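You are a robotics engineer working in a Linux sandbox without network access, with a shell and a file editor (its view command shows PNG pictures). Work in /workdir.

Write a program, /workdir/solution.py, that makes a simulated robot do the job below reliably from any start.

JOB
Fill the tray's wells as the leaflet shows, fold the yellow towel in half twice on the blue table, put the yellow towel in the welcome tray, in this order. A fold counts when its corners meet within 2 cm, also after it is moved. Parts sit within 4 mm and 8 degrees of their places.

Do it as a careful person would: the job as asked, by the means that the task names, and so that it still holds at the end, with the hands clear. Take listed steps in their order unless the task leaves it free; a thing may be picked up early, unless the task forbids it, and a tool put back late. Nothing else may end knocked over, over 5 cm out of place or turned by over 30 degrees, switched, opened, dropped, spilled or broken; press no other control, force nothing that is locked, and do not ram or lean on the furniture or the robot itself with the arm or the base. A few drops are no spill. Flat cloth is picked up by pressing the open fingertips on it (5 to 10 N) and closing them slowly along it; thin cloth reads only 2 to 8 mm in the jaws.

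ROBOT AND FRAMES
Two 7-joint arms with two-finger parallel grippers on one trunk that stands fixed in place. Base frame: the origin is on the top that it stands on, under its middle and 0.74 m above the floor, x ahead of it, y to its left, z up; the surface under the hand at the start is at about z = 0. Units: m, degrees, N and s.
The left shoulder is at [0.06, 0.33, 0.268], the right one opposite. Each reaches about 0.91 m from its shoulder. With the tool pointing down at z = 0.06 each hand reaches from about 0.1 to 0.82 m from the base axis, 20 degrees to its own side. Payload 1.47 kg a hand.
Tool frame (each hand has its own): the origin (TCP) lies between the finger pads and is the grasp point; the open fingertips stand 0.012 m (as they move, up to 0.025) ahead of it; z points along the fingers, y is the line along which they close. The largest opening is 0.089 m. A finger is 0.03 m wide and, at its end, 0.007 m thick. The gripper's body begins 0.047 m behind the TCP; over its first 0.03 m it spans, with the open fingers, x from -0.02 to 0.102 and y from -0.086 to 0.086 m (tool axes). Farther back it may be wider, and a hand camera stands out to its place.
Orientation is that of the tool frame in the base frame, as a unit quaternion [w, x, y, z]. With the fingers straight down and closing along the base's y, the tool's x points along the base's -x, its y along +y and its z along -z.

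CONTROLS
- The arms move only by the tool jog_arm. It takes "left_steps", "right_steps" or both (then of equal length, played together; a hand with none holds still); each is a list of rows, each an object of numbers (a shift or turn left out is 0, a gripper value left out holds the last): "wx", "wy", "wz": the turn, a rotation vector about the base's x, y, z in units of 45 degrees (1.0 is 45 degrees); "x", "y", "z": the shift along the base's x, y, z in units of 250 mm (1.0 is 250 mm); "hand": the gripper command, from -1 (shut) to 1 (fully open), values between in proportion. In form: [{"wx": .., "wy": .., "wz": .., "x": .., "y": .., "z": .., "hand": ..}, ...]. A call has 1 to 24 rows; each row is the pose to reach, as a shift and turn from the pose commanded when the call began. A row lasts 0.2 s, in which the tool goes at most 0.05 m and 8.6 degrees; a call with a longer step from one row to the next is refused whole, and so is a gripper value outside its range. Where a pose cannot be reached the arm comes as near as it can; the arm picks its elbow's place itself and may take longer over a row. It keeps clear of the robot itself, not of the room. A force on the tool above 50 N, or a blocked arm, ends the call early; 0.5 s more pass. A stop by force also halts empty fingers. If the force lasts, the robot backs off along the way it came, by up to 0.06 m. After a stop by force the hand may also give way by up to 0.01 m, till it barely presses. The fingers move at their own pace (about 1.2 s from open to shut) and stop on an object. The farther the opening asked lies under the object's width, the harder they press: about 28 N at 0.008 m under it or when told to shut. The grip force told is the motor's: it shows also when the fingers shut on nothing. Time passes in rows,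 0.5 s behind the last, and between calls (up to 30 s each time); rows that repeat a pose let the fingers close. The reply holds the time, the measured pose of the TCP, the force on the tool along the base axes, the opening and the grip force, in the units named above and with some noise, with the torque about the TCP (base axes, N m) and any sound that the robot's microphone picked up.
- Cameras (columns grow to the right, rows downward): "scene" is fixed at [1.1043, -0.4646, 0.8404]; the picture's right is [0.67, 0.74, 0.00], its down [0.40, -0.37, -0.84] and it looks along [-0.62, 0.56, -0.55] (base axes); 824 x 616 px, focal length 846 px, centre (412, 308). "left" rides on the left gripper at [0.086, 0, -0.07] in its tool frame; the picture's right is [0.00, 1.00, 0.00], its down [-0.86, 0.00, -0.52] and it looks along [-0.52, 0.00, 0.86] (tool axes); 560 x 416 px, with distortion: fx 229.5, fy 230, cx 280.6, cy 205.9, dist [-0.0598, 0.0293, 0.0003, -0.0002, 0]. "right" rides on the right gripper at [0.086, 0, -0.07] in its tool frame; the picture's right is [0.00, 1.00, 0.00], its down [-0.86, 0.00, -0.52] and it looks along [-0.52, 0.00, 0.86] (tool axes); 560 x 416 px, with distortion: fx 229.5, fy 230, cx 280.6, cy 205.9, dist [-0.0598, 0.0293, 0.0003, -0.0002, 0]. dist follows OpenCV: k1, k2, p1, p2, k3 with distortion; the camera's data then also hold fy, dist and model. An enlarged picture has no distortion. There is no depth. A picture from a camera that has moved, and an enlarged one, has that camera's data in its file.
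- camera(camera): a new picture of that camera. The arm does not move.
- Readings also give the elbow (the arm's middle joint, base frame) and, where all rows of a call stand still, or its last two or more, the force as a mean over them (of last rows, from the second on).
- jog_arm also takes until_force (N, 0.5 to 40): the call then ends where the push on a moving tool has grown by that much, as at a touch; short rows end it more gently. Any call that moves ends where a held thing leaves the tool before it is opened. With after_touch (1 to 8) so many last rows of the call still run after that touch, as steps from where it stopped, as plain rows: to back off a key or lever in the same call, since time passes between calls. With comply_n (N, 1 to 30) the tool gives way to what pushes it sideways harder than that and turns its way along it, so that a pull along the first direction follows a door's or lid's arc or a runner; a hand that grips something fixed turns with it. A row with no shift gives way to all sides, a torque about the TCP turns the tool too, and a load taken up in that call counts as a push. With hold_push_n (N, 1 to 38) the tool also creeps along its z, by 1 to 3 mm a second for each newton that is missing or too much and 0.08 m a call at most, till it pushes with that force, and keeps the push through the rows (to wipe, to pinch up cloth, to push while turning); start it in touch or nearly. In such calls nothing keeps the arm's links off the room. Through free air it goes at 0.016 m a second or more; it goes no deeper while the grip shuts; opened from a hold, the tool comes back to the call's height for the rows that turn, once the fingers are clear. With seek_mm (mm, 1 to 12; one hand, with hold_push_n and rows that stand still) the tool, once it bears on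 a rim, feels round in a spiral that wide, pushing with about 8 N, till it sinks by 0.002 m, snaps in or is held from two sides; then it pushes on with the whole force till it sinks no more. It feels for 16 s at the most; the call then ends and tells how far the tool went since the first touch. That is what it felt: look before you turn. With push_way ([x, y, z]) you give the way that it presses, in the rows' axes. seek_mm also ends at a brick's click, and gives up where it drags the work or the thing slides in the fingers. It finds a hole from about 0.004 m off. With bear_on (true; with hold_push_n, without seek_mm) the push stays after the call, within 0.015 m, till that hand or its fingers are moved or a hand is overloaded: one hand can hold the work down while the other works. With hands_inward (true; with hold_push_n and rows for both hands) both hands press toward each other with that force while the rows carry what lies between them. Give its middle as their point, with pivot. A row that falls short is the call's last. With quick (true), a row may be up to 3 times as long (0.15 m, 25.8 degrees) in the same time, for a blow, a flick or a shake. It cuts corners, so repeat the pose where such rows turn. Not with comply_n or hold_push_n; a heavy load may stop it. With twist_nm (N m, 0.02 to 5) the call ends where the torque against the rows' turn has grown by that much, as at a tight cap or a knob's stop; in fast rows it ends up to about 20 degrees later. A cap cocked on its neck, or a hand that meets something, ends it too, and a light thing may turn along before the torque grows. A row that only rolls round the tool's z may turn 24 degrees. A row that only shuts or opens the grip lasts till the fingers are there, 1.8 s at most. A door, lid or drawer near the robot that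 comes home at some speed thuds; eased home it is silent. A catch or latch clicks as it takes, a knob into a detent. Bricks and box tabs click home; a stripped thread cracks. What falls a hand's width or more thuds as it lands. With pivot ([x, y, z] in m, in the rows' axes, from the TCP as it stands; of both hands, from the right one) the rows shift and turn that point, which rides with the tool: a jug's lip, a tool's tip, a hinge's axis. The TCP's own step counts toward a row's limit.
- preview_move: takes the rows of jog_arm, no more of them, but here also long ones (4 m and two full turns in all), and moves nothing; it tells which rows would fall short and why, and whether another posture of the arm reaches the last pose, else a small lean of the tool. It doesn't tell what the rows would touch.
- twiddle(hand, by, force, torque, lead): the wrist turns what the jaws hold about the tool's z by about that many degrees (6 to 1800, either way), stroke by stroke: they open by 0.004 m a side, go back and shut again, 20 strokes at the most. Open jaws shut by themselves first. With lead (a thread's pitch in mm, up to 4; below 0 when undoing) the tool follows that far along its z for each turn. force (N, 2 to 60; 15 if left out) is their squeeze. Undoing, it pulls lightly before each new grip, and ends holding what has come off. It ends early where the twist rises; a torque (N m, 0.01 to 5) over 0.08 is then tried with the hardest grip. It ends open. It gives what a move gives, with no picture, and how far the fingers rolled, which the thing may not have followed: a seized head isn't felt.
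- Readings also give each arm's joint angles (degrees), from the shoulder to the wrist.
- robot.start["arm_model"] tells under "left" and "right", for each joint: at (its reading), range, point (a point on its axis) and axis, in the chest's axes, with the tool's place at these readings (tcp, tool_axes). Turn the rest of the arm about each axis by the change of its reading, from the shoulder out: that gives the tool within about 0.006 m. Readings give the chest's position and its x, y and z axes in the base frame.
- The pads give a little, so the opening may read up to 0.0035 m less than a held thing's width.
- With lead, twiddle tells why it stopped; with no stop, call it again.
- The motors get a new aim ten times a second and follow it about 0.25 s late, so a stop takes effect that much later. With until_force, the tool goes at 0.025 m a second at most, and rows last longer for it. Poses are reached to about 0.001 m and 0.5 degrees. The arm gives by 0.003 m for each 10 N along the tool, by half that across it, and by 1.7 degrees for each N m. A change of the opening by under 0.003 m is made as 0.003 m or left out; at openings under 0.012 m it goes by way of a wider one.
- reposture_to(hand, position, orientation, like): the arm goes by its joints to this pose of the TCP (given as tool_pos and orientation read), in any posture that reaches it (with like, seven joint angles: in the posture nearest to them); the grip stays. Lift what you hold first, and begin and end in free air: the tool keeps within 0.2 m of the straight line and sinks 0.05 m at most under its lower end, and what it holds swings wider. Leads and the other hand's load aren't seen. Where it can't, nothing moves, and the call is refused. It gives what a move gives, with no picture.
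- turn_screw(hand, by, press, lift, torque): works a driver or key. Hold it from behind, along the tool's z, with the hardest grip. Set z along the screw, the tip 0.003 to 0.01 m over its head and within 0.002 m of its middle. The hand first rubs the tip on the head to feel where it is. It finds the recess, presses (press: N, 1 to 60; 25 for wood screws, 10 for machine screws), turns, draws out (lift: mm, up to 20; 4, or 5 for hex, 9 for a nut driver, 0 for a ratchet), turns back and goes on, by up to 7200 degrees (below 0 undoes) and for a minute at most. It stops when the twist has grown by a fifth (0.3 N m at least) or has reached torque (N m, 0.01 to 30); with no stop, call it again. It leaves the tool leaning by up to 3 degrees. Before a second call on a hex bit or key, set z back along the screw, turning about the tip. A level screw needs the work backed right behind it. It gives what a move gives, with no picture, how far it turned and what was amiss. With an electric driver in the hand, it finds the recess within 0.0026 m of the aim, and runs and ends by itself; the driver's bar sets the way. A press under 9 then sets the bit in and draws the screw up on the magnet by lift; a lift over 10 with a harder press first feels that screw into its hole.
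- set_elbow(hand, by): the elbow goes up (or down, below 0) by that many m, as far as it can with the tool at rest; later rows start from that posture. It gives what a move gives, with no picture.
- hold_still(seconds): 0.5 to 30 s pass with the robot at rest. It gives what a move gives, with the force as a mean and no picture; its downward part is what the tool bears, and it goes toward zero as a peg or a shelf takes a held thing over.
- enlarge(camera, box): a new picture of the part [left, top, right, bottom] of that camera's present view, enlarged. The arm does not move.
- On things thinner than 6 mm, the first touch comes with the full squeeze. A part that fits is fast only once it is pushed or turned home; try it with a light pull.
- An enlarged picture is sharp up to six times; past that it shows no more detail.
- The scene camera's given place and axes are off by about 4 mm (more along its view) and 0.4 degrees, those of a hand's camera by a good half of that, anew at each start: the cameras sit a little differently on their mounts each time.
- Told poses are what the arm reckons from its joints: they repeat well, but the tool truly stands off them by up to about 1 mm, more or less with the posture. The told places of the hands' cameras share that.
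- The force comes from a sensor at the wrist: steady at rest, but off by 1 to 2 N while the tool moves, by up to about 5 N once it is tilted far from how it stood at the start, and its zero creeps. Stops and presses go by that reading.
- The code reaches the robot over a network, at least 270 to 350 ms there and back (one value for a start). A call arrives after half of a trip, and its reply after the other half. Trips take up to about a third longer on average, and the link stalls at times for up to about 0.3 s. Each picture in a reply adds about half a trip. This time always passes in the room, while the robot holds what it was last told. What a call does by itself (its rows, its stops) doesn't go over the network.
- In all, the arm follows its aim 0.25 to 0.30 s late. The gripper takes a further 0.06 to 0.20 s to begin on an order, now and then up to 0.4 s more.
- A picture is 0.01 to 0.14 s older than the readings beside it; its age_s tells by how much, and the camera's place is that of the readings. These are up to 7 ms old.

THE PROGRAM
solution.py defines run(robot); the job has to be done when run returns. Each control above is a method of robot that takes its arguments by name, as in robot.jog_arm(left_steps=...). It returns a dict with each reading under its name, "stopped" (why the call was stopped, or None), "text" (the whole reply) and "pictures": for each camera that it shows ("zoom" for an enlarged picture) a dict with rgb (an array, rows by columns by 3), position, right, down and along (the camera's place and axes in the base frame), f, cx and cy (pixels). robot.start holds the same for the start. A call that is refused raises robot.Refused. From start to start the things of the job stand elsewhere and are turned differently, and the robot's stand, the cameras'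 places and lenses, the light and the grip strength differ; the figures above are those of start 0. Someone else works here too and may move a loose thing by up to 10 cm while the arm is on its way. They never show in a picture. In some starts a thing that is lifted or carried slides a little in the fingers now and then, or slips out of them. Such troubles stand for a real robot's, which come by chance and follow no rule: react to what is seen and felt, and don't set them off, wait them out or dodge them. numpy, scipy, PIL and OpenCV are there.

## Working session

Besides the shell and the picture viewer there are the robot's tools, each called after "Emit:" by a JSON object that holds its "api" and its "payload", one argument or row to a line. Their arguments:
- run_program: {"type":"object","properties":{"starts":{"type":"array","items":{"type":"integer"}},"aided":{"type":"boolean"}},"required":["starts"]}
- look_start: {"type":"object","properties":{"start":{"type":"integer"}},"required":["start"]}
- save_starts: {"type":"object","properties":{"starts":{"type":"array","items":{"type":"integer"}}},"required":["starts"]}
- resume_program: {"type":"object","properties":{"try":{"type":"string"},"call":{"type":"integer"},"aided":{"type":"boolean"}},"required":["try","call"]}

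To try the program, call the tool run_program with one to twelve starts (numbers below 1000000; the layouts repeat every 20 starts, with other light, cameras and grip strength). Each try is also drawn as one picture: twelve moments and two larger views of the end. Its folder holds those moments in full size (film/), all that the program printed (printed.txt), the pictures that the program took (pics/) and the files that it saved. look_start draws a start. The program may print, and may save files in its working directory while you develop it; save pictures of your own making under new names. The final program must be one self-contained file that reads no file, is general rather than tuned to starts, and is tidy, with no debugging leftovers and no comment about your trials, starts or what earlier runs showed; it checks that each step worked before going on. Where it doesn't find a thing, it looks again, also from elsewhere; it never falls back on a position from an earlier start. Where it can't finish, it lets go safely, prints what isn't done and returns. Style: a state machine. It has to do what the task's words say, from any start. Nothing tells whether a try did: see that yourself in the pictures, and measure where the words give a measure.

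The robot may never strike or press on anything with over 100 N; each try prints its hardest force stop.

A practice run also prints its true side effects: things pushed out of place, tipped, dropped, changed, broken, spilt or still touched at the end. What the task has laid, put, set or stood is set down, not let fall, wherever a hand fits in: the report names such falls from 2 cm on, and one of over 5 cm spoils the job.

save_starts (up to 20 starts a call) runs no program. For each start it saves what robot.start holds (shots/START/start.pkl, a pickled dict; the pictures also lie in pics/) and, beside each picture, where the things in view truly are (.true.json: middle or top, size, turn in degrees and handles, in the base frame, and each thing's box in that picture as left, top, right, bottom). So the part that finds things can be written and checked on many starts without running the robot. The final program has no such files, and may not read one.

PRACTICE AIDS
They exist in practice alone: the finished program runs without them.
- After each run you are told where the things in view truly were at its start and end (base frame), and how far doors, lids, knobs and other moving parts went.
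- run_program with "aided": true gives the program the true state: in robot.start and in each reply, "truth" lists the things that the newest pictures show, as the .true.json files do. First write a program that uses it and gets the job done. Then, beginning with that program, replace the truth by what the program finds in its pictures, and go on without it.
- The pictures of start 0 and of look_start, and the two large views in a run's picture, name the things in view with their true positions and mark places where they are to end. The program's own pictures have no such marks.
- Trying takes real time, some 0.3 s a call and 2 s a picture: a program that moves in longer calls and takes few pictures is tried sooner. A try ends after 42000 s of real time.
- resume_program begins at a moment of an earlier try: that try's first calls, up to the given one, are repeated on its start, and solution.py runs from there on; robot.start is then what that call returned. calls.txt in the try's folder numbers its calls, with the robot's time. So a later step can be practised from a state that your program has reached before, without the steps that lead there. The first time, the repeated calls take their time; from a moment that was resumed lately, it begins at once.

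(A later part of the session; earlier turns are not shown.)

```bash
cd /workdir; sed -n 286,332p dev/p7_towel.py; cat dev/p5_outline.py
```

```text
    def trail(self, hand):
        """Lifts what one hand holds till it hangs free, and lays it down toward that hand's side."""
        body, here, path = self.body, self.body.pose(hand), self.trail_path(hand)
        clear = CARRY_HEIGHT if apart(here, self.scene.tray) < 0.24 else 0.2
        self.cloth.follow([{hand: Pose(at(here.p, max(here.p[2], clear)), here.R)}])
        body.travel({hand: path})
        self.cloth.follow([{hand: pose} for pose in path[1:]])
        body.grip([hand], 0.05)
        self.cloth.rise([hand], 0.1 * UP)
        self.drawn_by, self.hangs = hand, 0
        return State.VIEW_TOWEL

    def hang_out(self, one_layer):
        """Takes the chosen corners and hangs the towel out taut. Returns half the hands' span."""
        body = self.body
        tips, pitches = self.choice
        along = unit(tips["left"] - tips["right"])
        self.hangs += 1
        self.drawn_by = None
        self.take_corners(tips, pitches, {hand: -SIDE[hand] * along for hand in HANDS}, one_layer)
        half = max(0.1, apart(body.pose("left"), body.pose("right")) / 2 - 0.005)
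        self.cloth.follow([{hand: body.shifted(hand, 0.07 * UP) for hand in HANDS},
                           self.abreast(half, 0.45, 0.3, 0.0), self.abreast(half, *HANGING)])
        body.move(self.abreast(0.3, *HANGING), until_force=2)
        self.cloth.check(HANDS)
        return apart(body.pose("left"), body.pose("right")) / 2 - 0.002

    def lay_back(self, half, stations):
        self.cloth.follow([self.abreast(half - 0.4 * max(0.0, half - 0.23) * (x < 0.3), x, z, pitch) for x, z, pitch in stations])
        self.body.grip(HANDS, 0.05)
        self.cloth.rise(HANDS, [-0.01, 0.0, 0.08])
        return State.VIEW_TOWEL

    def spread_towel(self):
        return self.lay_back(self.hang_out(one_layer=False), HALF_LAID[:-1] + LAID)

    def lower_hem(self):
        """The ends (left, right) of the hem that lies on the table under the hands, if it is whole and flat."""
        outline = Outline([self.scene.look(hand) for hand in HANDS], Grid((0.45, self.centre), (0.24, 0.72), 0.001), 0.003)
        left, right = (outline.corner_near(np.array([0.45, self.centre + SIDE[hand] * TOWEL_LENGTH / 2]), 0.07) for hand in HANDS)
        if left is None or right is None or min(left.quality, right.quality) < 0.2:
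            return None
        square = abs(np.linalg.norm(left.p - right.p) - TOWEL_LENGTH) < 0.03 and abs(left.p[0] - right.p[0]) < 0.05
        return (left.p, right.p) if square and outline.waviness(right, left) < 0.004 else None

    def make_first_fold(self):
        """Lays the hanging towel's lower half on the table and the held hem on the lower one."""
from p4_plan import *
#<
# ----------------------------------------------------------------------------
# The towel's outline
# ----------------------------------------------------------------------------

TOWEL_LENGTH, TOWEL_WIDTH = 0.495, 0.3     # roughly; the folds go by what is measured
STRIPE_WIDTH = 0.042                       # the most that shows of its white stripe
WHOLE_TABLE = Grid((0.3, 0.22), (0.56, 1.42), 0.0015)
SPACING = 0.002                            # between the points of an outline

# index: its place in the outline; sides: the two edges' directions away from it; quality: 1 for a crisp right angle
Corner = namedtuple("Corner", "p index sides quality")


def left_of(v):
    return np.stack([-v[..., 1], v[..., 0]], -1)


def fit_line(points):
    """A point of the best line through the points, its direction (first to last) and how far they stray."""
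    middle = points.mean(0)
    _, spread, axes = np.linalg.svd(points - middle, full_matrices=False)
    return middle, axes[0] * np.sign(axes[0] @ (points[-1] - points[0]) + 1e-12), spread[1] / np.sqrt(len(points))


def cloth_in(view, grid, spots):
    """For each spot of a grid, whether a hand's camera shows the towel there, and whether it sees the spot at all."""
    gripper = cv2.morphologyEx((view.colour("black") > 0.5).astype(np.uint8), cv2.MORPH_OPEN, disc(2))
    gripper = cv2.dilate(gripper, disc(5)).astype(np.float32)
    gripper[-45:] = 1
    seen = view.sees(spots) & (view.sample(gripper, spots) < 0.5)
    yellow, stripe = (view.sample(view.colour(name), spots) * seen for name in ("yellow", "stripe"))
    beside_yellow = ndimage.distance_transform_edt(yellow < 0.5) * grid.cell < STRIPE_WIDTH
    return np.maximum(yellow, stripe * beside_yellow * (spots[..., 0] < TABLE_FRONT - 0.015)), seen


def table_front(view, y):
    """The x of the table's front edge near this y, from a camera over the table; None if it does not show."""
    spots = Grid((TABLE_FRONT, y), (0.08, 0.6), 0.001).points(0.0)[::8]
    on_table = view.sample(view.colour("table"), spots) > 0.5
    rows = on_table[view.sees(spots, 8).all(1) & on_table[:, :12].all(1) & ~on_table[:, -12:].any(1)]
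    if len(rows) < 8:
        return None
    low, middle, high = np.percentile(rows.sum(1), [25, 50, 75])
    return spots[0, 0, 0] + 0.001 * middle if high - low < 5 else None


class Outline:
    """The towel as it lies on a level plane: its mask, its outline (anticlockwise) and the corners in that."""

    def __init__(self, views, grid=WHOLE_TABLE, level=0.004):
        self.grid = grid
        spots = grid.points(level)
        cloth, nearest = np.ones(grid.shape), np.full(grid.shape, np.inf)
        self.contrast = np.zeros(grid.shape)     # how sharply the lightness changes, per metre
        for view in views:
            shown, seen = cloth_in(view, grid, spots)
            cloth = np.where(seen, np.minimum(cloth, shown), cloth)
            distance = np.where(seen, np.linalg.norm(spots - view.position, axis=2), np.inf)
            contrast = ndimage.gaussian_gradient_magnitude(view.sample(view.tones, spots)[..., 2], 1.2) / grid.cell
            self.contrast, nearest = np.where(distance < nearest, contrast, self.contrast), np.minimum(distance, nearest)
        self.known = np.isfinite(nearest)
        mask = ((cloth > 0.5) & self.known).astype(np.uint8)
        mask = cv2.morphologyEx(cv2.morphologyEx(mask, cv2.MORPH_CLOSE, disc(2)), cv2.MORPH_OPEN, np.ones((3, 3), np.uint8))
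        self.mask = ndimage.binary_fill_holes(largest_blob(mask))
        self.area = self.mask.sum() * grid.cell ** 2
        self.points, self.real, self.corners = np.zeros((0, 2)), np.zeros(0, bool), []
        if self.area > 0.002:
            self.trace(ndimage.binary_erosion(self.known, iterations=3))

    def trace(self, known):
        contour = max(cv2.findContours(self.mask.astype(np.uint8), cv2.RETR_EXTERNAL, cv2.CHAIN_APPROX_NONE)[0], key=len)
        ring = self.grid.to_xy(ndimage.gaussian_filter1d(contour[::-1, 0].astype(float), 1.0, axis=0, mode="wrap"))
        way = np.concatenate([[0.0], np.cumsum(np.linalg.norm(np.diff(ring, axis=0, append=ring[:1]), axis=1))])
        marks = np.arange(0.0, way[-1], SPACING)
        self.points = np.stack([np.interp(marks, way, np.append(column, column[0])) for column in ring.T], 1)
        self.real = self.grid.read(known, self.points) > 0.5
        ahead, behind = np.roll(self.points, -9, 0) - self.points, self.points - np.roll(self.points, 9, 0)
        self.bends = np.degrees(np.arctan2((left_of(behind) * ahead).sum(1), (behind * ahead).sum(1)))
        peaks = (self.bends > 40) & (self.bends == ndimage.maximum_filter1d(self.bends, 19, mode="wrap"))
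        for index in np.flatnonzero(peaks):
            if self.real.take(range(index - 10, index + 11), mode="wrap").all():
                self.corners.append(self.corner_at(index))

    def corner_at(self, index):
        lines = []
        for sign in (-1, 1):
            some = (index + sign * np.arange(3, 19)) % len(self.points)
            lines.append(fit_line(self.points[some[self.real[some]]]))
        (a, u, stray_a), (b, v, stray_b) = lines
        tip = self.points[index]
        if abs(left_of(u) @ v) < 0.3:
            return Corner(tip, index, (u, v), 0.0)
        crossing = a + u * (left_of(v) @ (b - a)) / (left_of(v) @ u)
        blunt = np.linalg.norm(crossing - tip)
        quality = (band(np.degrees(np.arccos(u @ v)), 76.0, 104.0, 22.0) * ramp(blunt, 0.012, 0.005)
                   * ramp(max(stray_a, stray_b), 0.0025, 0.001))
        return Corner(crossing if blunt < 0.008 else tip, index, (u, v), float(quality))

    @property
    def middle(self):
        return self.grid.to_xy(np.mean(np.nonzero(self.mask), 1)[::-1])

    def between(self, first, second):
        """The indices of the outline from one corner on to another."""
        return (first.index + np.arange((second.index - first.index) % len(self.points) + 1)) % len(self.points)

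    def is_hem(self, first, second):
        """Whether the outline runs smoothly and nearly straight from one corner on to the other."""
        run = self.between(first, second)
        chord = np.linalg.norm(second.p - first.p)
        return len(run) > 40 and len(run) * SPACING < 1.08 * chord and np.abs(self.bends[run[12:-12]]).max() < 25

    def waviness(self, first, second):
        """How far the outline from one corner on to the other strays from a smooth bow."""
        along = unit(second.p - first.p)
        points = self.points[self.between(first, second)][4:-4]
        way, aside = points @ along, points @ left_of(along)
        return float(np.abs(aside - np.polyval(np.polyfit(way, aside, 2), way)).max())

    def edge_share(self, first, second):
        """For how much of the way between two places an edge shows: the outline, or a hem that lies on top."""
        chord = second - first
        offsets = np.arange(-0.045, 0.0451, 0.0015)
        spots = np.linspace(first, second, 90)[:, None] + offsets[:, None] * left_of(unit(chord))
        on_outline = np.abs(np.gradient(self.grid.read(self.mask, spots), axis=1)) > 0.1
        evidence = np.maximum(on_outline, ramp(self.grid.read(self.contrast, spots), 6.0, 12.0))
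        near_chord = np.where(np.abs(offsets) < 0.016, 0.0, -np.inf)
        best = near_chord
        for row in evidence:
            best = ndimage.maximum_filter1d(best, 3) + row
        return float((best + near_chord).max() / len(evidence))

    def corner_near(self, xy, reach):
        near = [corner for corner in self.corners if np.linalg.norm(corner.p - xy) < reach]
        return min(near, key=lambda corner: np.linalg.norm(corner.p - xy) - 0.02 * corner.quality, default=None)

    def farthest(self, way):
        return self.points[(self.points @ way).argmax()]

    def tips(self):
        """The places where the towel juts out, those first that look most like one of its own corners."""
        def merit(corner):
            inside = corner.p + np.array(list(itertools.product(np.arange(0.008, 0.045, 0.004), repeat=2))) @ corner.sides
            return corner.quality - 0.01 * np.percentile(self.grid.read(self.contrast, inside), 90)

        return ([corner.p for corner in sorted(self.corners, key=merit, reverse=True)]
                + [self.farthest(way) for way in direction(np.arange(0.0, 360.0, 45.0)).T])

    def edge_toward(self, xy, way):
        """Where a fingertip that comes in against this direction toward the place first meets the outline."""
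        offsets = self.points[self.real] - xy
        offsets = offsets[(np.abs(offsets @ left_of(way)) < 0.016) & (np.abs(offsets @ way) < 0.03)]
        return xy + (offsets @ way).max() * way if len(offsets) else xy

    def covers(self, xy):
        return self.grid.read(self.mask, xy) > 0.5

    def fills(self, box):
        """Whether the towel lies in this rectangle, as far as it was seen."""
        ring = np.array([place for place in itertools.product(np.linspace(-1.0, 1.0, 7), repeat=2) if max(map(abs, place)) == 1.0])
        agreed = []
        for margin in (-0.02, 0.02):
            spots = box.middle + ring * (np.array([box.length, box.width]) / 2 + margin) @ [box.along, left_of(box.along)]
            agreed.extend((self.covers(spots) == (margin < 0.0))[self.grid.read(self.known, spots) > 0.5])
        return len(agreed) > 0 and np.mean(agreed) > 0.85

    def pillars(self):
        """Upright cylinders that cover the towel as a heap."""
        depth = ndimage.distance_transform_edt(self.mask)[::12, ::12] * self.grid.cell
        xy = self.grid.points(0.0)[::12, ::12][depth > 0.015]
        tops = np.minimum(0.012 + depth[depth > 0.015], 0.065)
        return np.column_stack([xy[:, :2], np.full(len(xy), 0.012), tops])

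    def pinch_spot(self, tip, along, opening):
        """The place nearest to a tip where both fingertips, closing along this direction, stand on cloth."""
        across = left_of(along)
        feet = np.array([side * (opening / 2 + out) * along + width * across
                         for side in (-1, 1) for out in (0.0, 0.0095) for width in (-0.018, 0.0, 0.018)])
        spots = Grid(tip, (0.16, 0.16), 0.002, heading(along)).points(0.0)[..., :2].reshape(-1, 2)
        costs = np.linalg.norm(spots - tip, axis=1) + 0.012 * (~self.covers(spots[:, None] + feet)).sum(1)
        return spots[costs.argmin()]


def around(xy, size=0.24):
    return Grid(xy, (size, size), 0.001)


def long_hems(outline, slack):
    """The long hems that show at the towel's front, the best first, as (left end, right end, whether it lies flat and free).

    Their ends may be nearer together by `slack` than those of a straight hem.
    """
    options = []
    for left, right in itertools.permutations(outline.corners, 2):
        span, along = np.linalg.norm(left.p - right.p), unit(left.p - right.p)
        in_front = ((left.p - outline.points) @ left_of(along)).max()
        crisp = max(left.quality * (-left.sides[0] @ along > 0.9), right.quality * (right.sides[1] @ along > 0.9))
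        if not -slack < span - TOWEL_LENGTH < 0.045 or along[1] < 0.5 or in_front > 0.15 or crisp < 0.5:
            continue
        free = span > TOWEL_LENGTH - 0.045 and outline.is_hem(right, left)
        if free or outline.edge_share(left.p, right.p) > 0.9:
            merit = free + left.quality + right.quality - 20.0 * abs(span - TOWEL_LENGTH)
            options.append((merit, left.p, right.p, free and min(left.quality, right.quality) > 0.4))
    return [option[1:] for option in sorted(options, key=lambda option: -option[0])]


class Rectangle(namedtuple("Rectangle", "middle along length width fill")):
    """The box round an outline, and the share of it that is cloth."""

    def corner(self, lengthwise, sideways):
        return self.middle + self.length / 2 * lengthwise + self.width / 2 * sideways

    def measures(self, length, width):
        return -0.02 < self.length - length < 0.035 and -0.015 < self.width - width < 0.032 and self.fill > 0.85


def rectangle_of(outline):
    if not len(outline.points):
        return Rectangle(np.zeros(2), direction(90.0), 0.0, 0.0, 0.0)
    (x, y), (a, b), angle = cv2.minAreaRect(outline.points.astype(np.float32) * 1000)
    along = direction(wrap(angle + 90.0 * (b > a) - 90.0, 180.0) + 90.0)
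    return Rectangle(np.array([x, y]) / 1000, along, max(a, b) / 1000, min(a, b) / 1000, outline.area * 1e6 / (a * b))
```

```bash
cd /workdir; cat dev/p1_motion.py
```

```text
import contextlib
import copy
import enum
import itertools
from collections import Counter, namedtuple

import cv2
import numpy as np
from scipy import ndimage
from scipy.optimize import least_squares
from scipy.spatial import ConvexHull
from scipy.spatial.transform import Rotation

# ----------------------------------------------------------------------------
# Geometry
# ----------------------------------------------------------------------------

HANDS = ("left", "right")
OTHER = {"left": "right", "right": "left"}
SIDE = {"left": 1.0, "right": -1.0}
SHOULDER = {"left": np.array([0.06, 0.33]), "right": np.array([0.06, -0.33])}
FULL_OPENING = 0.089
TABLE_FRONT = 0.52           # roughly; it is measured where it matters
ELBOW_MIN_X = -0.03          # farther back, the elbow would meet the wall
AMPLE = 0.008                # the margin of a posture that is sure to work
UP = np.array([0.0, 0.0, 1.0])

Pose = namedtuple("Pose", "p R")


class Setback(Exception):
    """A step did not work; the state machine looks again and retries."""


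class OutOfReach(Setback):
    """An arm cannot make a move."""


def wrap(angle, period=360.0):
    return (angle + period / 2) % period - period / 2


def heading(v):
    return float(np.degrees(np.arctan2(v[1], v[0])))


def direction(angle):
    return np.array([np.cos(np.radians(angle)), np.sin(np.radians(angle))])


def unit(v):
    return np.asarray(v, float) / max(np.linalg.norm(v), 1e-12)


def at(xy, z):
    return np.array([xy[0], xy[1], z], float)


def turn(vector):
    """Rotation matrix of a rotation vector in degrees."""
    return Rotation.from_rotvec(vector, degrees=True).as_matrix()


def turn_between(R0, R1):
    """Rotation vector (degrees) that takes orientation R0 to R1."""
    return Rotation.from_matrix(R1 @ R0.T).as_rotvec(degrees=True)


def orientation_of(quaternion):
    w, x, y, z = quaternion
    return Rotation.from_quat([x, y, z, w]).as_matrix()


def downward(yaw, pitch=0.0, roll=0.0):
    """Fingers down, the camera side (tool x) toward yaw; pitch swings the tips to that side."""
    c, s = direction(yaw)
    level = np.array([[c, s, 0.0], [s, -c, 0.0], [0.0, 0.0, -1.0]])
    return level @ turn([0.0, pitch, 0.0]) @ turn([roll, 0.0, 0.0])


PARKED = {"left": Pose(np.array([0.43, 0.58, 0.32]), downward(0.0)),
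          "right": Pose(np.array([0.33, -0.62, 0.32]), downward(-45.0))}


def compose(a, b):
    return Pose(a.p + a.R @ b.p, a.R @ b.R)


def inverse(a):
    return Pose(-a.R.T @ a.p, a.R.T)


def placed(pose, points):
    return pose.p + np.asarray(points) @ pose.R.T


def standing(p, yaw):
    return Pose(np.asarray(p, float), turn([0.0, 0.0, yaw]))


def raised(pose, by):
    return Pose(pose.p + by * UP, pose.R)


def azimuth(hand, p):
    return heading(np.asarray(p)[:2] - SHOULDER[hand])


def tip_reach(opening):
    """How far the fingertips stand ahead of the TCP at this opening."""
    sine = -0.151 + opening / 0.11
    return 0.025 - 0.055 * (0.9885 - np.sqrt(1 - sine ** 2))


def rows_between(a, b, step, swing=7.5):
    angle = np.linalg.norm(turn_between(a.R, b.R))
    return max(1, int(np.ceil(max(np.linalg.norm(b.p - a.p) / step, angle / swing))))


def line(a, b, step=0.04, rows=None):
    """Poses along the straight way from a to b, without a."""
    rows = rows or rows_between(a, b, step)
    spin = turn_between(a.R, b.R)
    return [Pose(a.p + (b.p - a.p) * k / rows, turn(spin * k / rows) @ a.R) for k in range(1, rows + 1)]


def polyline(poses, step=0.04):
    return [pose for a, b in zip(poses, poses[1:]) for pose in line(a, b, step)]


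def arc(hand, a, b, wide=False):
    """A way from a to b round the shoulder that never winds the wrist past its stop.

    It keeps back from the table's front, unless it is to go wide round the arm's base.
    """
    def polar(pose):
        lean = Rotation.align_vectors([pose.R[:, 2]], [-UP])[0]
        angle = azimuth(hand, pose.p)
        wrist = wrap(heading(lean.inv().apply(pose.R[:, 0])) - angle)
        radius = np.linalg.norm(pose.p[:2] - SHOULDER[hand])
        return np.array([angle, radius, pose.p[2], wrist, *lean.as_rotvec(degrees=True)])

    first, last = polar(a), polar(b)
    swing = abs(last[0] - first[0])

    def pose_at(u):
        c = first + (last - first) * u
        radius = c[1] + max(0.0, (0.42 if wide else 0.33) - c[1]) * min(1.0, 4 * u, 4 * (1 - u)) * (swing > 25.0 or wide)
        if not wide:
            front = max(0.41, a.p[0] - swing * u / 200.0, b.p[0] - swing * (1 - u) / 200.0)
            radius = min(radius, (front - SHOULDER[hand][0]) / max(direction(c[0])[0], 0.1))
        return Pose(at(SHOULDER[hand] + radius * direction(c[0]), c[2]), turn(c[4:]) @ downward(c[0] + c[3]))

    fine = [pose_at(u) for u in np.linspace(0, 1, 41)]
    effort = [max(np.linalg.norm(n.p - m.p) / 0.045, np.linalg.norm(turn_between(m.R, n.R)) / 7.5, 1e-6)
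              for m, n in zip(fine, fine[1:])]
    total = np.concatenate([[0.0], np.cumsum(effort)])
    marks = np.linspace(0, total[-1], int(np.ceil(total[-1])) + 1)[1:]
    return [pose_at(u) for u in np.interp(marks, total, np.linspace(0, 1, 41))]


def staging(hand, pose):
    """A free pose on the way to or from this one, where the arm can change its posture."""
    angle = azimuth(hand, pose.p)
    free = SIDE[hand] * np.clip(SIDE[hand] * angle, -25.0, 45.0)
    return Pose(at(SHOULDER[hand] + 0.44 * direction(free), max(pose.p[2], 0.26)), turn([0.0, 0.0, free - angle]) @ pose.R)


def way_in(hand, path):
    free = staging(hand, path[0])
    return [free] + arc(hand, free, path[0]) + path[1:]


# ----------------------------------------------------------------------------
# Arms
# ----------------------------------------------------------------------------

# Balls (x, y, z, radius; tool frame) that cover the gripper's body, its camera and the wrist.
HAND_BALLS = np.array([[0.0, 0.0, -0.085, 0.04], [0.0, 0.0, -0.14, 0.047], [0.0, 0.0, -0.2, 0.048],
                       [0.0, 0.0, -0.255, 0.052], [0.078, 0.0, -0.072, 0.026], [-0.038, 0.0, -0.11, 0.028],
                       [0.0, 0.052, -0.062, 0.024], [0.0, -0.052, -0.062, 0.024]])
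FINGER_BALLS = np.array([[0.0, 0.038, -0.013, 0.03], [0.0, -0.038, -0.013, 0.03]])
# The cylinders round the arms' bases that the robot keeps its hands out of.
GUARDS = np.array([[*SHOULDER[hand], 0.078, 0.32] for hand in HANDS])


def pillar_gaps(points, pillars):
    """Distances of points from upright cylinders (x, y, radius, top) that stand on the table."""
    across = np.linalg.norm(points[..., None, :2] - pillars[:, :2], axis=-1) - pillars[:, 2]
    above = points[..., None, 2] - pillars[:, 3]
    return np.where(above > 0, np.hypot(np.maximum(across, 0.0), above), across).min(-1)


def furniture_gaps(points):
    """Distances of points from the table, the walls, the arms' bases, the camera post and the leaflet."""
    x, y, z = np.moveaxis(points, -1, 0)
    feet = np.array([[0.02, 0.0, 0.043, 0.1], [*SHOULDER["left"], 0.052, 0.32], [*SHOULDER["right"], 0.052, 0.32],
                     [*SHOULDER["left"], 0.066, 0.012], [*SHOULDER["right"], 0.066, 0.012]])
    post = np.hypot(x - 0.018 + 0.16 * z, y) - 0.017
    leaflet = np.maximum(0.834 * (x - 0.047) + 0.551 * z, 0.39 - y)
    table = np.maximum(z, x - TABLE_FRONT)
    return np.min([table, x + 0.17, 1.04 - y, pillar_gaps(points, feet), post, leaflet], 0)


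class ArmModel:
    """Foresees an arm's joints along a path, for many postures at once."""

    def __init__(self, hand, model, chest):
        self.hand = hand
        self.zero = np.array(model["at"])
        self.limits = np.array(model["range"])
        self.points = np.array(model["point"]) + chest
        self.axes = np.array([unit(axis) for axis in model["axis"]])
        self.tcp = np.array(model["tcp"]) + chest
        self.tool = Rotation.from_matrix(np.array(model["tool_axes"]).T).as_matrix()
        self.cross = np.array([np.cross(np.eye(3), axis) for axis in self.axes])
        self.neighbour = None    # the balls that cover the other arm

    def forward(self, q):
        """Joint points, joint axes, TCP and tool orientation for postures q (n by 7)."""
        angles = np.radians(q - self.zero)[:, :, None, None]
        spins = np.eye(3) + np.sin(angles) * self.cross + (1 - np.cos(angles)) * (self.cross @ self.cross)
        R, shift = np.tile(np.eye(3), (len(q), 1, 1)), np.zeros((len(q), 3))
        points, axes = [], []
        for j in range(7):
            points.append(R @ self.points[j] + shift)
            axes.append(R @ self.axes[j])
            R = R @ spins[:, j]
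            shift = points[-1] - R @ self.points[j]
        return np.stack(points, 1), np.stack(axes, 1), R @ self.tcp + shift, R @ self.tool

    def solve(self, q, pose, rounds=2, keep_first=False):
        """Least joint motion from q toward the pose, as the arm itself moves; also the miss."""
        q = q.copy()
        for done in range(rounds + 1):
            points, axes, tcp, R = self.forward(q)
            error = np.hstack([pose.p - tcp, Rotation.from_matrix(pose.R @ R.transpose(0, 2, 1)).as_rotvec()])
            if done == rounds:
                return q, np.linalg.norm(error * [1, 1, 1, 0.1, 0.1, 0.1], axis=1)
            Jt = np.concatenate([np.cross(axes, tcp[:, None] - points), axes], 2)
            if keep_first:
                Jt[:, 0] = 0.0
            gram = Jt.transpose(0, 2, 1) @ Jt + 1e-6 * np.eye(6)
            step = np.degrees(Jt @ np.linalg.solve(gram, error[..., None]))[..., 0]
            q += step / np.maximum(1.0, np.abs(step).max(1, keepdims=True) / 25.0)

    def balls(self, q):
        """Centres and radii of balls that cover the hand, the forearm and the upper arm, and the elbow."""
        points, axes, tcp, R = self.forward(q)
        shoulder, elbow, wrist = points[:, None, 1], points[:, None, 3], points[:, None, 5]
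        hand = np.vstack([FINGER_BALLS, HAND_BALLS])
        centres = [tcp[:, None] + hand[:, :3] @ R.transpose(0, 2, 1),
                   wrist + SIDE[self.hand] * np.arange(0.0, 0.31, 0.06)[:, None] * axes[:, None, 4],
                   elbow + np.linspace(0.0, 0.8, 5)[:, None] * (shoulder - elbow),
                   shoulder + np.array([[-0.07], [0.07]]) * axes[:, None, 1]]
        return np.hstack(centres), np.concatenate([hand[:, 3], [0.058] * 6, [0.08] * 5, [0.05] * 2]), points

    def margin(self, q):
        """Room (m) left to the furniture, the other arm and the joint stops; below 0 there is none."""
        centres, radii, points = self.balls(q)
        elbow, hand, lower = points[:, 3], slice(0, 10), slice(2, 16)
        room = 2 * (furniture_gaps(centres[:, lower]) - radii[lower]).min(1) - 0.012
        others, other_radii = self.neighbour
        apart = (np.linalg.norm(centres[:, :, None] - others, axis=3) - radii[:, None] - other_radii).min((1, 2))
        guard = np.minimum((pillar_gaps(centres[:, hand], GUARDS) - radii[hand]).min(1), apart - 0.025)
        wall = np.minimum(elbow[:, 0] - ELBOW_MIN_X, points[:, 2, 0] - ELBOW_MIN_X + 0.04)
        post = np.hypot(elbow[:, 0] - 0.02 + 0.16 * elbow[:, 2], elbow[:, 1]) - 0.085
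        stops = np.minimum(q - self.limits[:, 0], self.limits[:, 1] - q).min(1)
        stretch = q[:, 3] - 32.0
        height = elbow[:, 2] - np.where(elbow[:, 1] > 0.4, 0.38, 0.28)
        return np.min([room, AMPLE + 0.4 * guard, wall, post, height, (stops - 1.5) * 0.004, stretch * 0.002], 0)

    def postures(self, pose):
        """Elbow-up postures that reach the pose, with the elbow swung to various sides."""
        sign = -SIDE[self.hand]
        toward = azimuth(self.hand, pose.p - 0.25 * pose.R[:, 2])
        swings = np.arange(-105.0, 106.0, 15.0)
        q = np.zeros((len(swings), 7))
        q[:] = [0.0, -15.0, 0.0, 115.0, 0.0, 70.0, -sign * wrap(heading(pose.R[:, 1]) + 90.0 - toward)]
        q[:, 0], q[:, 2] = sign * (toward + swings), -sign * swings * 0.8
        q, miss = self.solve(q, pose, rounds=14, keep_first=True)
        q[:, 6] = wrap(q[:, 6])
        return q[(miss < 0.001) & (self.margin(q) > 0) & (np.abs(q[:, 4]) < 120) & (q[:, 5] > 5)]

    def trace(self, q, path):
        """The postures at the end of a jogged path and the least margin on the way."""
        margin = np.full(len(q), 1.0)
        for pose in path:
            q, miss = self.solve(q, pose)
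            margin = np.minimum(margin, np.where(miss < 0.004, self.margin(q), -1.0))
        return q, margin

    def good_postures(self, path, near, spare=0.0):
        """The postures at path[0] from which the rest can be jogged, the safest first."""
        q = self.postures(path[0])
        if not len(q):
            return q
        margin = np.minimum(self.margin(q), self.trace(q, path[1:])[1])
        merit = np.minimum(margin, 0.04) - 5e-5 * np.abs(q - near).sum(1) - 1e-4 * np.abs(q[:, 4])
        return q[[k for k in np.argsort(-merit) if margin[k] > spare]]

    def halfway(self, q0, q1):
        """The posture half way between two, with the tool brought up to their height."""
        _, _, (a, middle, b), turns = self.forward(np.linspace(q0, q1, 3))
        return self.solve((q0 + q1)[None] / 2, Pose(at(middle, max(middle[2], (a[2] + b[2]) / 2)), turns[1]), rounds=6)[0][0]

    def joint_route(self, q0, q1):
        """Postures to pass on a joint move from q0 to q1 that stays high and off the wall, or None."""
        allowed = min(0.0, self.margin(q0[None])[0]) - 0.004
        ends = self.forward(np.array([q0, q1]))[2]
        floor = max(min(0.19, ends[0, 2] - 0.005), ends[:, 2].min() - 0.06)
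        toward = np.mean([azimuth(self.hand, p) for p in ends])
        stretched = np.array([-SIDE[self.hand] * toward, 5.0, 0.0, 85.0, 0.0, 90.0, (q0[6] + q1[6]) / 2])

        def leg(a, b, splits):
            q = np.linspace(a, b, 17)
            tcp = self.forward(q)[2]
            if (self.margin(q).min() >= allowed and tcp[:, 2].min() >= max(floor, tcp[[0, -1], 2].min() - 0.035)
                    and np.linalg.norm(tcp - np.linspace(tcp[0], tcp[-1], 17), axis=1).max() <= 0.15):
                return [b]
            return via(a, self.halfway(a, b), b, splits - 1) if splits else None

        def via(a, middle, b, splits):
            first = leg(a, middle, splits)
            second = first and leg(middle, b, splits)
            return second and first + second

        return leg(q0, q1, 1) or via(q0, stretched, q1, 1) or via(q0, stretched, q1, 2)


class Body:
    """The robot's controls, in base-frame poses and openings."""

    def __init__(self, robot):
        self.robot = robot
        self.state = robot.start
        chest = np.array(robot.start["chest position"])
        self.arms = {hand: ArmModel(hand, robot.start["arm_model"][hand], chest) for hand in HANDS}
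        self.side_by_side = False    # while the hands move together, only the other arm's shoulder is in the way

    def is_parked(self, hand):
        return np.linalg.norm(self.pose(hand).p - PARKED[hand].p) < 0.02

    def arm(self, hand, alone=False):
        """The hand's arm model, with the other arm where it is now. Of an arm that will move, only the shoulder counts."""
        centres, radii, _ = self.arms[OTHER[hand]].balls(self.joints(OTHER[hand])[None])
        will_move = self.side_by_side or (alone and not self.is_parked(OTHER[hand]))
        some = slice(-2, None) if will_move else slice(None)
        self.arms[hand].neighbour = centres[0, some], radii[some]
        return self.arms[hand]

    def call(self, control, **arguments):
        try:
            reply = getattr(self.robot, control)(**arguments)
        except self.robot.Refused as refusal:
            raise OutOfReach(f"{control} was refused: {refusal}") from None
        if "left_tool_pos" in reply:
            self.state = reply
        return reply

    def pose(self, hand):
        return Pose(np.array(self.state[hand + "_tool_pos"]), orientation_of(self.state[hand + "_orientation"]))

    def joints(self, hand):
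        return np.array(self.state[hand + "_joint angles"])

    def opening(self, hand):
        return self.state[hand + "_opening"]

    def grip_force(self, hand):
        return self.state[hand + "_grasp_force"]

    def force(self, hand):
        return np.array(self.state[hand + "_ft_force"])

    def rows(self, hand, path, opening=None, here=None):
        here, rows, spin = here or self.pose(hand), [], np.zeros(3)
        for pose in path:
            short = turn_between(here.R, pose.R)
            spin = min((short, short - 360.0 * unit(short)), key=lambda way: np.linalg.norm(way - spin))
            values = np.concatenate([(pose.p - here.p) / 0.25, spin / 45.0])
            rows.append(dict(zip(("x", "y", "z", "wx", "wy", "wz"), values.tolist())))
            if opening is not None:
                rows[-1]["hand"] = self.grip_value(opening)
        return rows

    @staticmethod
    def grip_value(opening):
        return float(np.clip(2 * opening / FULL_OPENING - 1, -1, 1))

    def jog(self, paths, opening=None, step=0.048, **options):
        """Plays the hands' paths together, in rows no longer than `step`. True if an until_force touch ended them."""
        fine = {hand: [self.pose(hand)] for hand in paths}
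        for k in range(max(map(len, paths.values()))):
            aims = {hand: path[min(k, len(path) - 1)] for hand, path in paths.items()}
            rows = max(rows_between(fine[hand][-1], pose, step, 8.0) for hand, pose in aims.items())
            for hand, pose in aims.items():
                fine[hand] += line(fine[hand][-1], pose, rows=rows)
        for first in range(1, max(map(len, fine.values())), 24):
            parts = {hand: path[first:first + 24] for hand, path in fine.items()}
            steps = {hand + "_steps": self.rows(hand, part, opening, fine[hand][first - 1]) for hand, part in parts.items()}
            stopped = self.call("jog_arm", **steps, **options)["stopped"]
            if stopped and "until_force" in options and "as was asked" in stopped:
                return True
            if stopped:
                raise Setback(stopped.split(";")[0])
            for hand, part in parts.items():
                if np.linalg.norm(self.pose(hand).p - part[-1].p) > 0.012:
                    raise OutOfReach(f"the {hand} hand fell short of its aim")
        return False

    def move(self, targets, opening=None, step=0.04, **options):
        """Straight moves of one or both hands that end together."""
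        return self.jog({hand: [pose] for hand, pose in targets.items()}, opening, step, **options)

    def shifted(self, hand, shift):
        here = self.pose(hand)
        return Pose(here.p + shift, here.R)

    def grip(self, hands, opening):
        self.call("jog_arm", **{hand + "_steps": [{"hand": self.grip_value(opening)}] for hand in hands})

    def can_do(self, hand, path, spare=AMPLE):
        """Whether the arm can come in to path[0] and jog the rest in one posture, once the other is out of the way."""
        return len(self.arm(hand, alone=True).good_postures(way_in(hand, path), self.joints(hand), spare)) > 0

    def can_jog(self, hand, path, ask=True):
        """Whether the arm can jog this path from its present posture."""
        arm, q = self.arm(hand), self.joints(hand)[None]
        if arm.trace(q, path)[1][0] < min(0.0, arm.margin(q)[0] - 0.003):
            return False
        if not ask or self.side_by_side:
            return True
        some = [path[k] for k in np.unique(np.linspace(0, len(path) - 1, 24).round().astype(int))]
        reply = self.call("preview_move", **{hand + "_steps": self.rows(hand, some)})
        return "fall short" not in reply["text"]

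    def route(self, hand, plan):
        """A path to plan[0] that leaves the arm fit for the rest of the plan; it may change its posture first."""
        for wide in (False, True):
            path = arc(hand, self.pose(hand), plan[0], wide)
            if self.can_jog(hand, path + plan):
                return path
        way, tried = way_in(hand, plan), []
        for goal in self.arm(hand).good_postures(way, self.joints(hand)):
            if len(tried) < 4 and all(np.abs(goal - other).max() > 25.0 for other in tried):
                tried.append(goal)
                if self.reposture(hand, goal) and self.can_jog(hand, way):
                    return way[:len(way) - len(plan) + 1]
        raise OutOfReach(f"the {hand} arm has no safe way there")

    def travel(self, plans, opening=None):
        """Takes each hand through free air to plan[0], in a posture fit for the rest of its plan."""
        self.jog({hand: self.route(hand, plan) for hand, plan in plans.items()}, opening)

    def come_clear(self, hand):
        """Jogs toward a free place, as far as the present posture allows."""
        here = self.pose(hand)
        free = staging(hand, here)
        if np.linalg.norm(here.p - free.p) < 0.1 and here.p[2] > 0.2:
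            return
        above = Pose(at(here.p, free.p[2]), here.R)
        ways = [arc(hand, here, free), line(here, above) + arc(hand, above, free)]
        parts = [way[:n] for way in ways for n in range(1, len(way) + 1) if self.can_jog(hand, way[:n], ask=False)]
        if parts:
            self.jog({hand: max(parts, key=lambda part: 3 * part[-1].p[2] - np.linalg.norm(part[-1].p - free.p))})

    def reposture(self, hand, goal):
        """Goes by the joints to this posture, from a free place. True if it got there."""
        self.come_clear(hand)
        arm = self.arm(hand)
        route, splits = arm.joint_route(self.joints(hand), goal), 3
        if route is None:
            return False
        while route:
            _, _, (p,), (R,) = arm.forward(route[0][None])
            x, y, z, w = Rotation.from_matrix(R).as_quat().tolist()
            try:
                reply = self.call("reposture_to", hand=hand, position=p.tolist(), orientation=[w, x, y, z], like=route[0].tolist())
            except OutOfReach:
                if not splits:
                    return False
                route, splits = [(self.joints(hand) + route[0]) / 2] + route, splits - 1
                continue
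            if reply["stopped"]:
                raise Setback(reply["stopped"].split(";")[0])
            route.pop(0)
        return True
```

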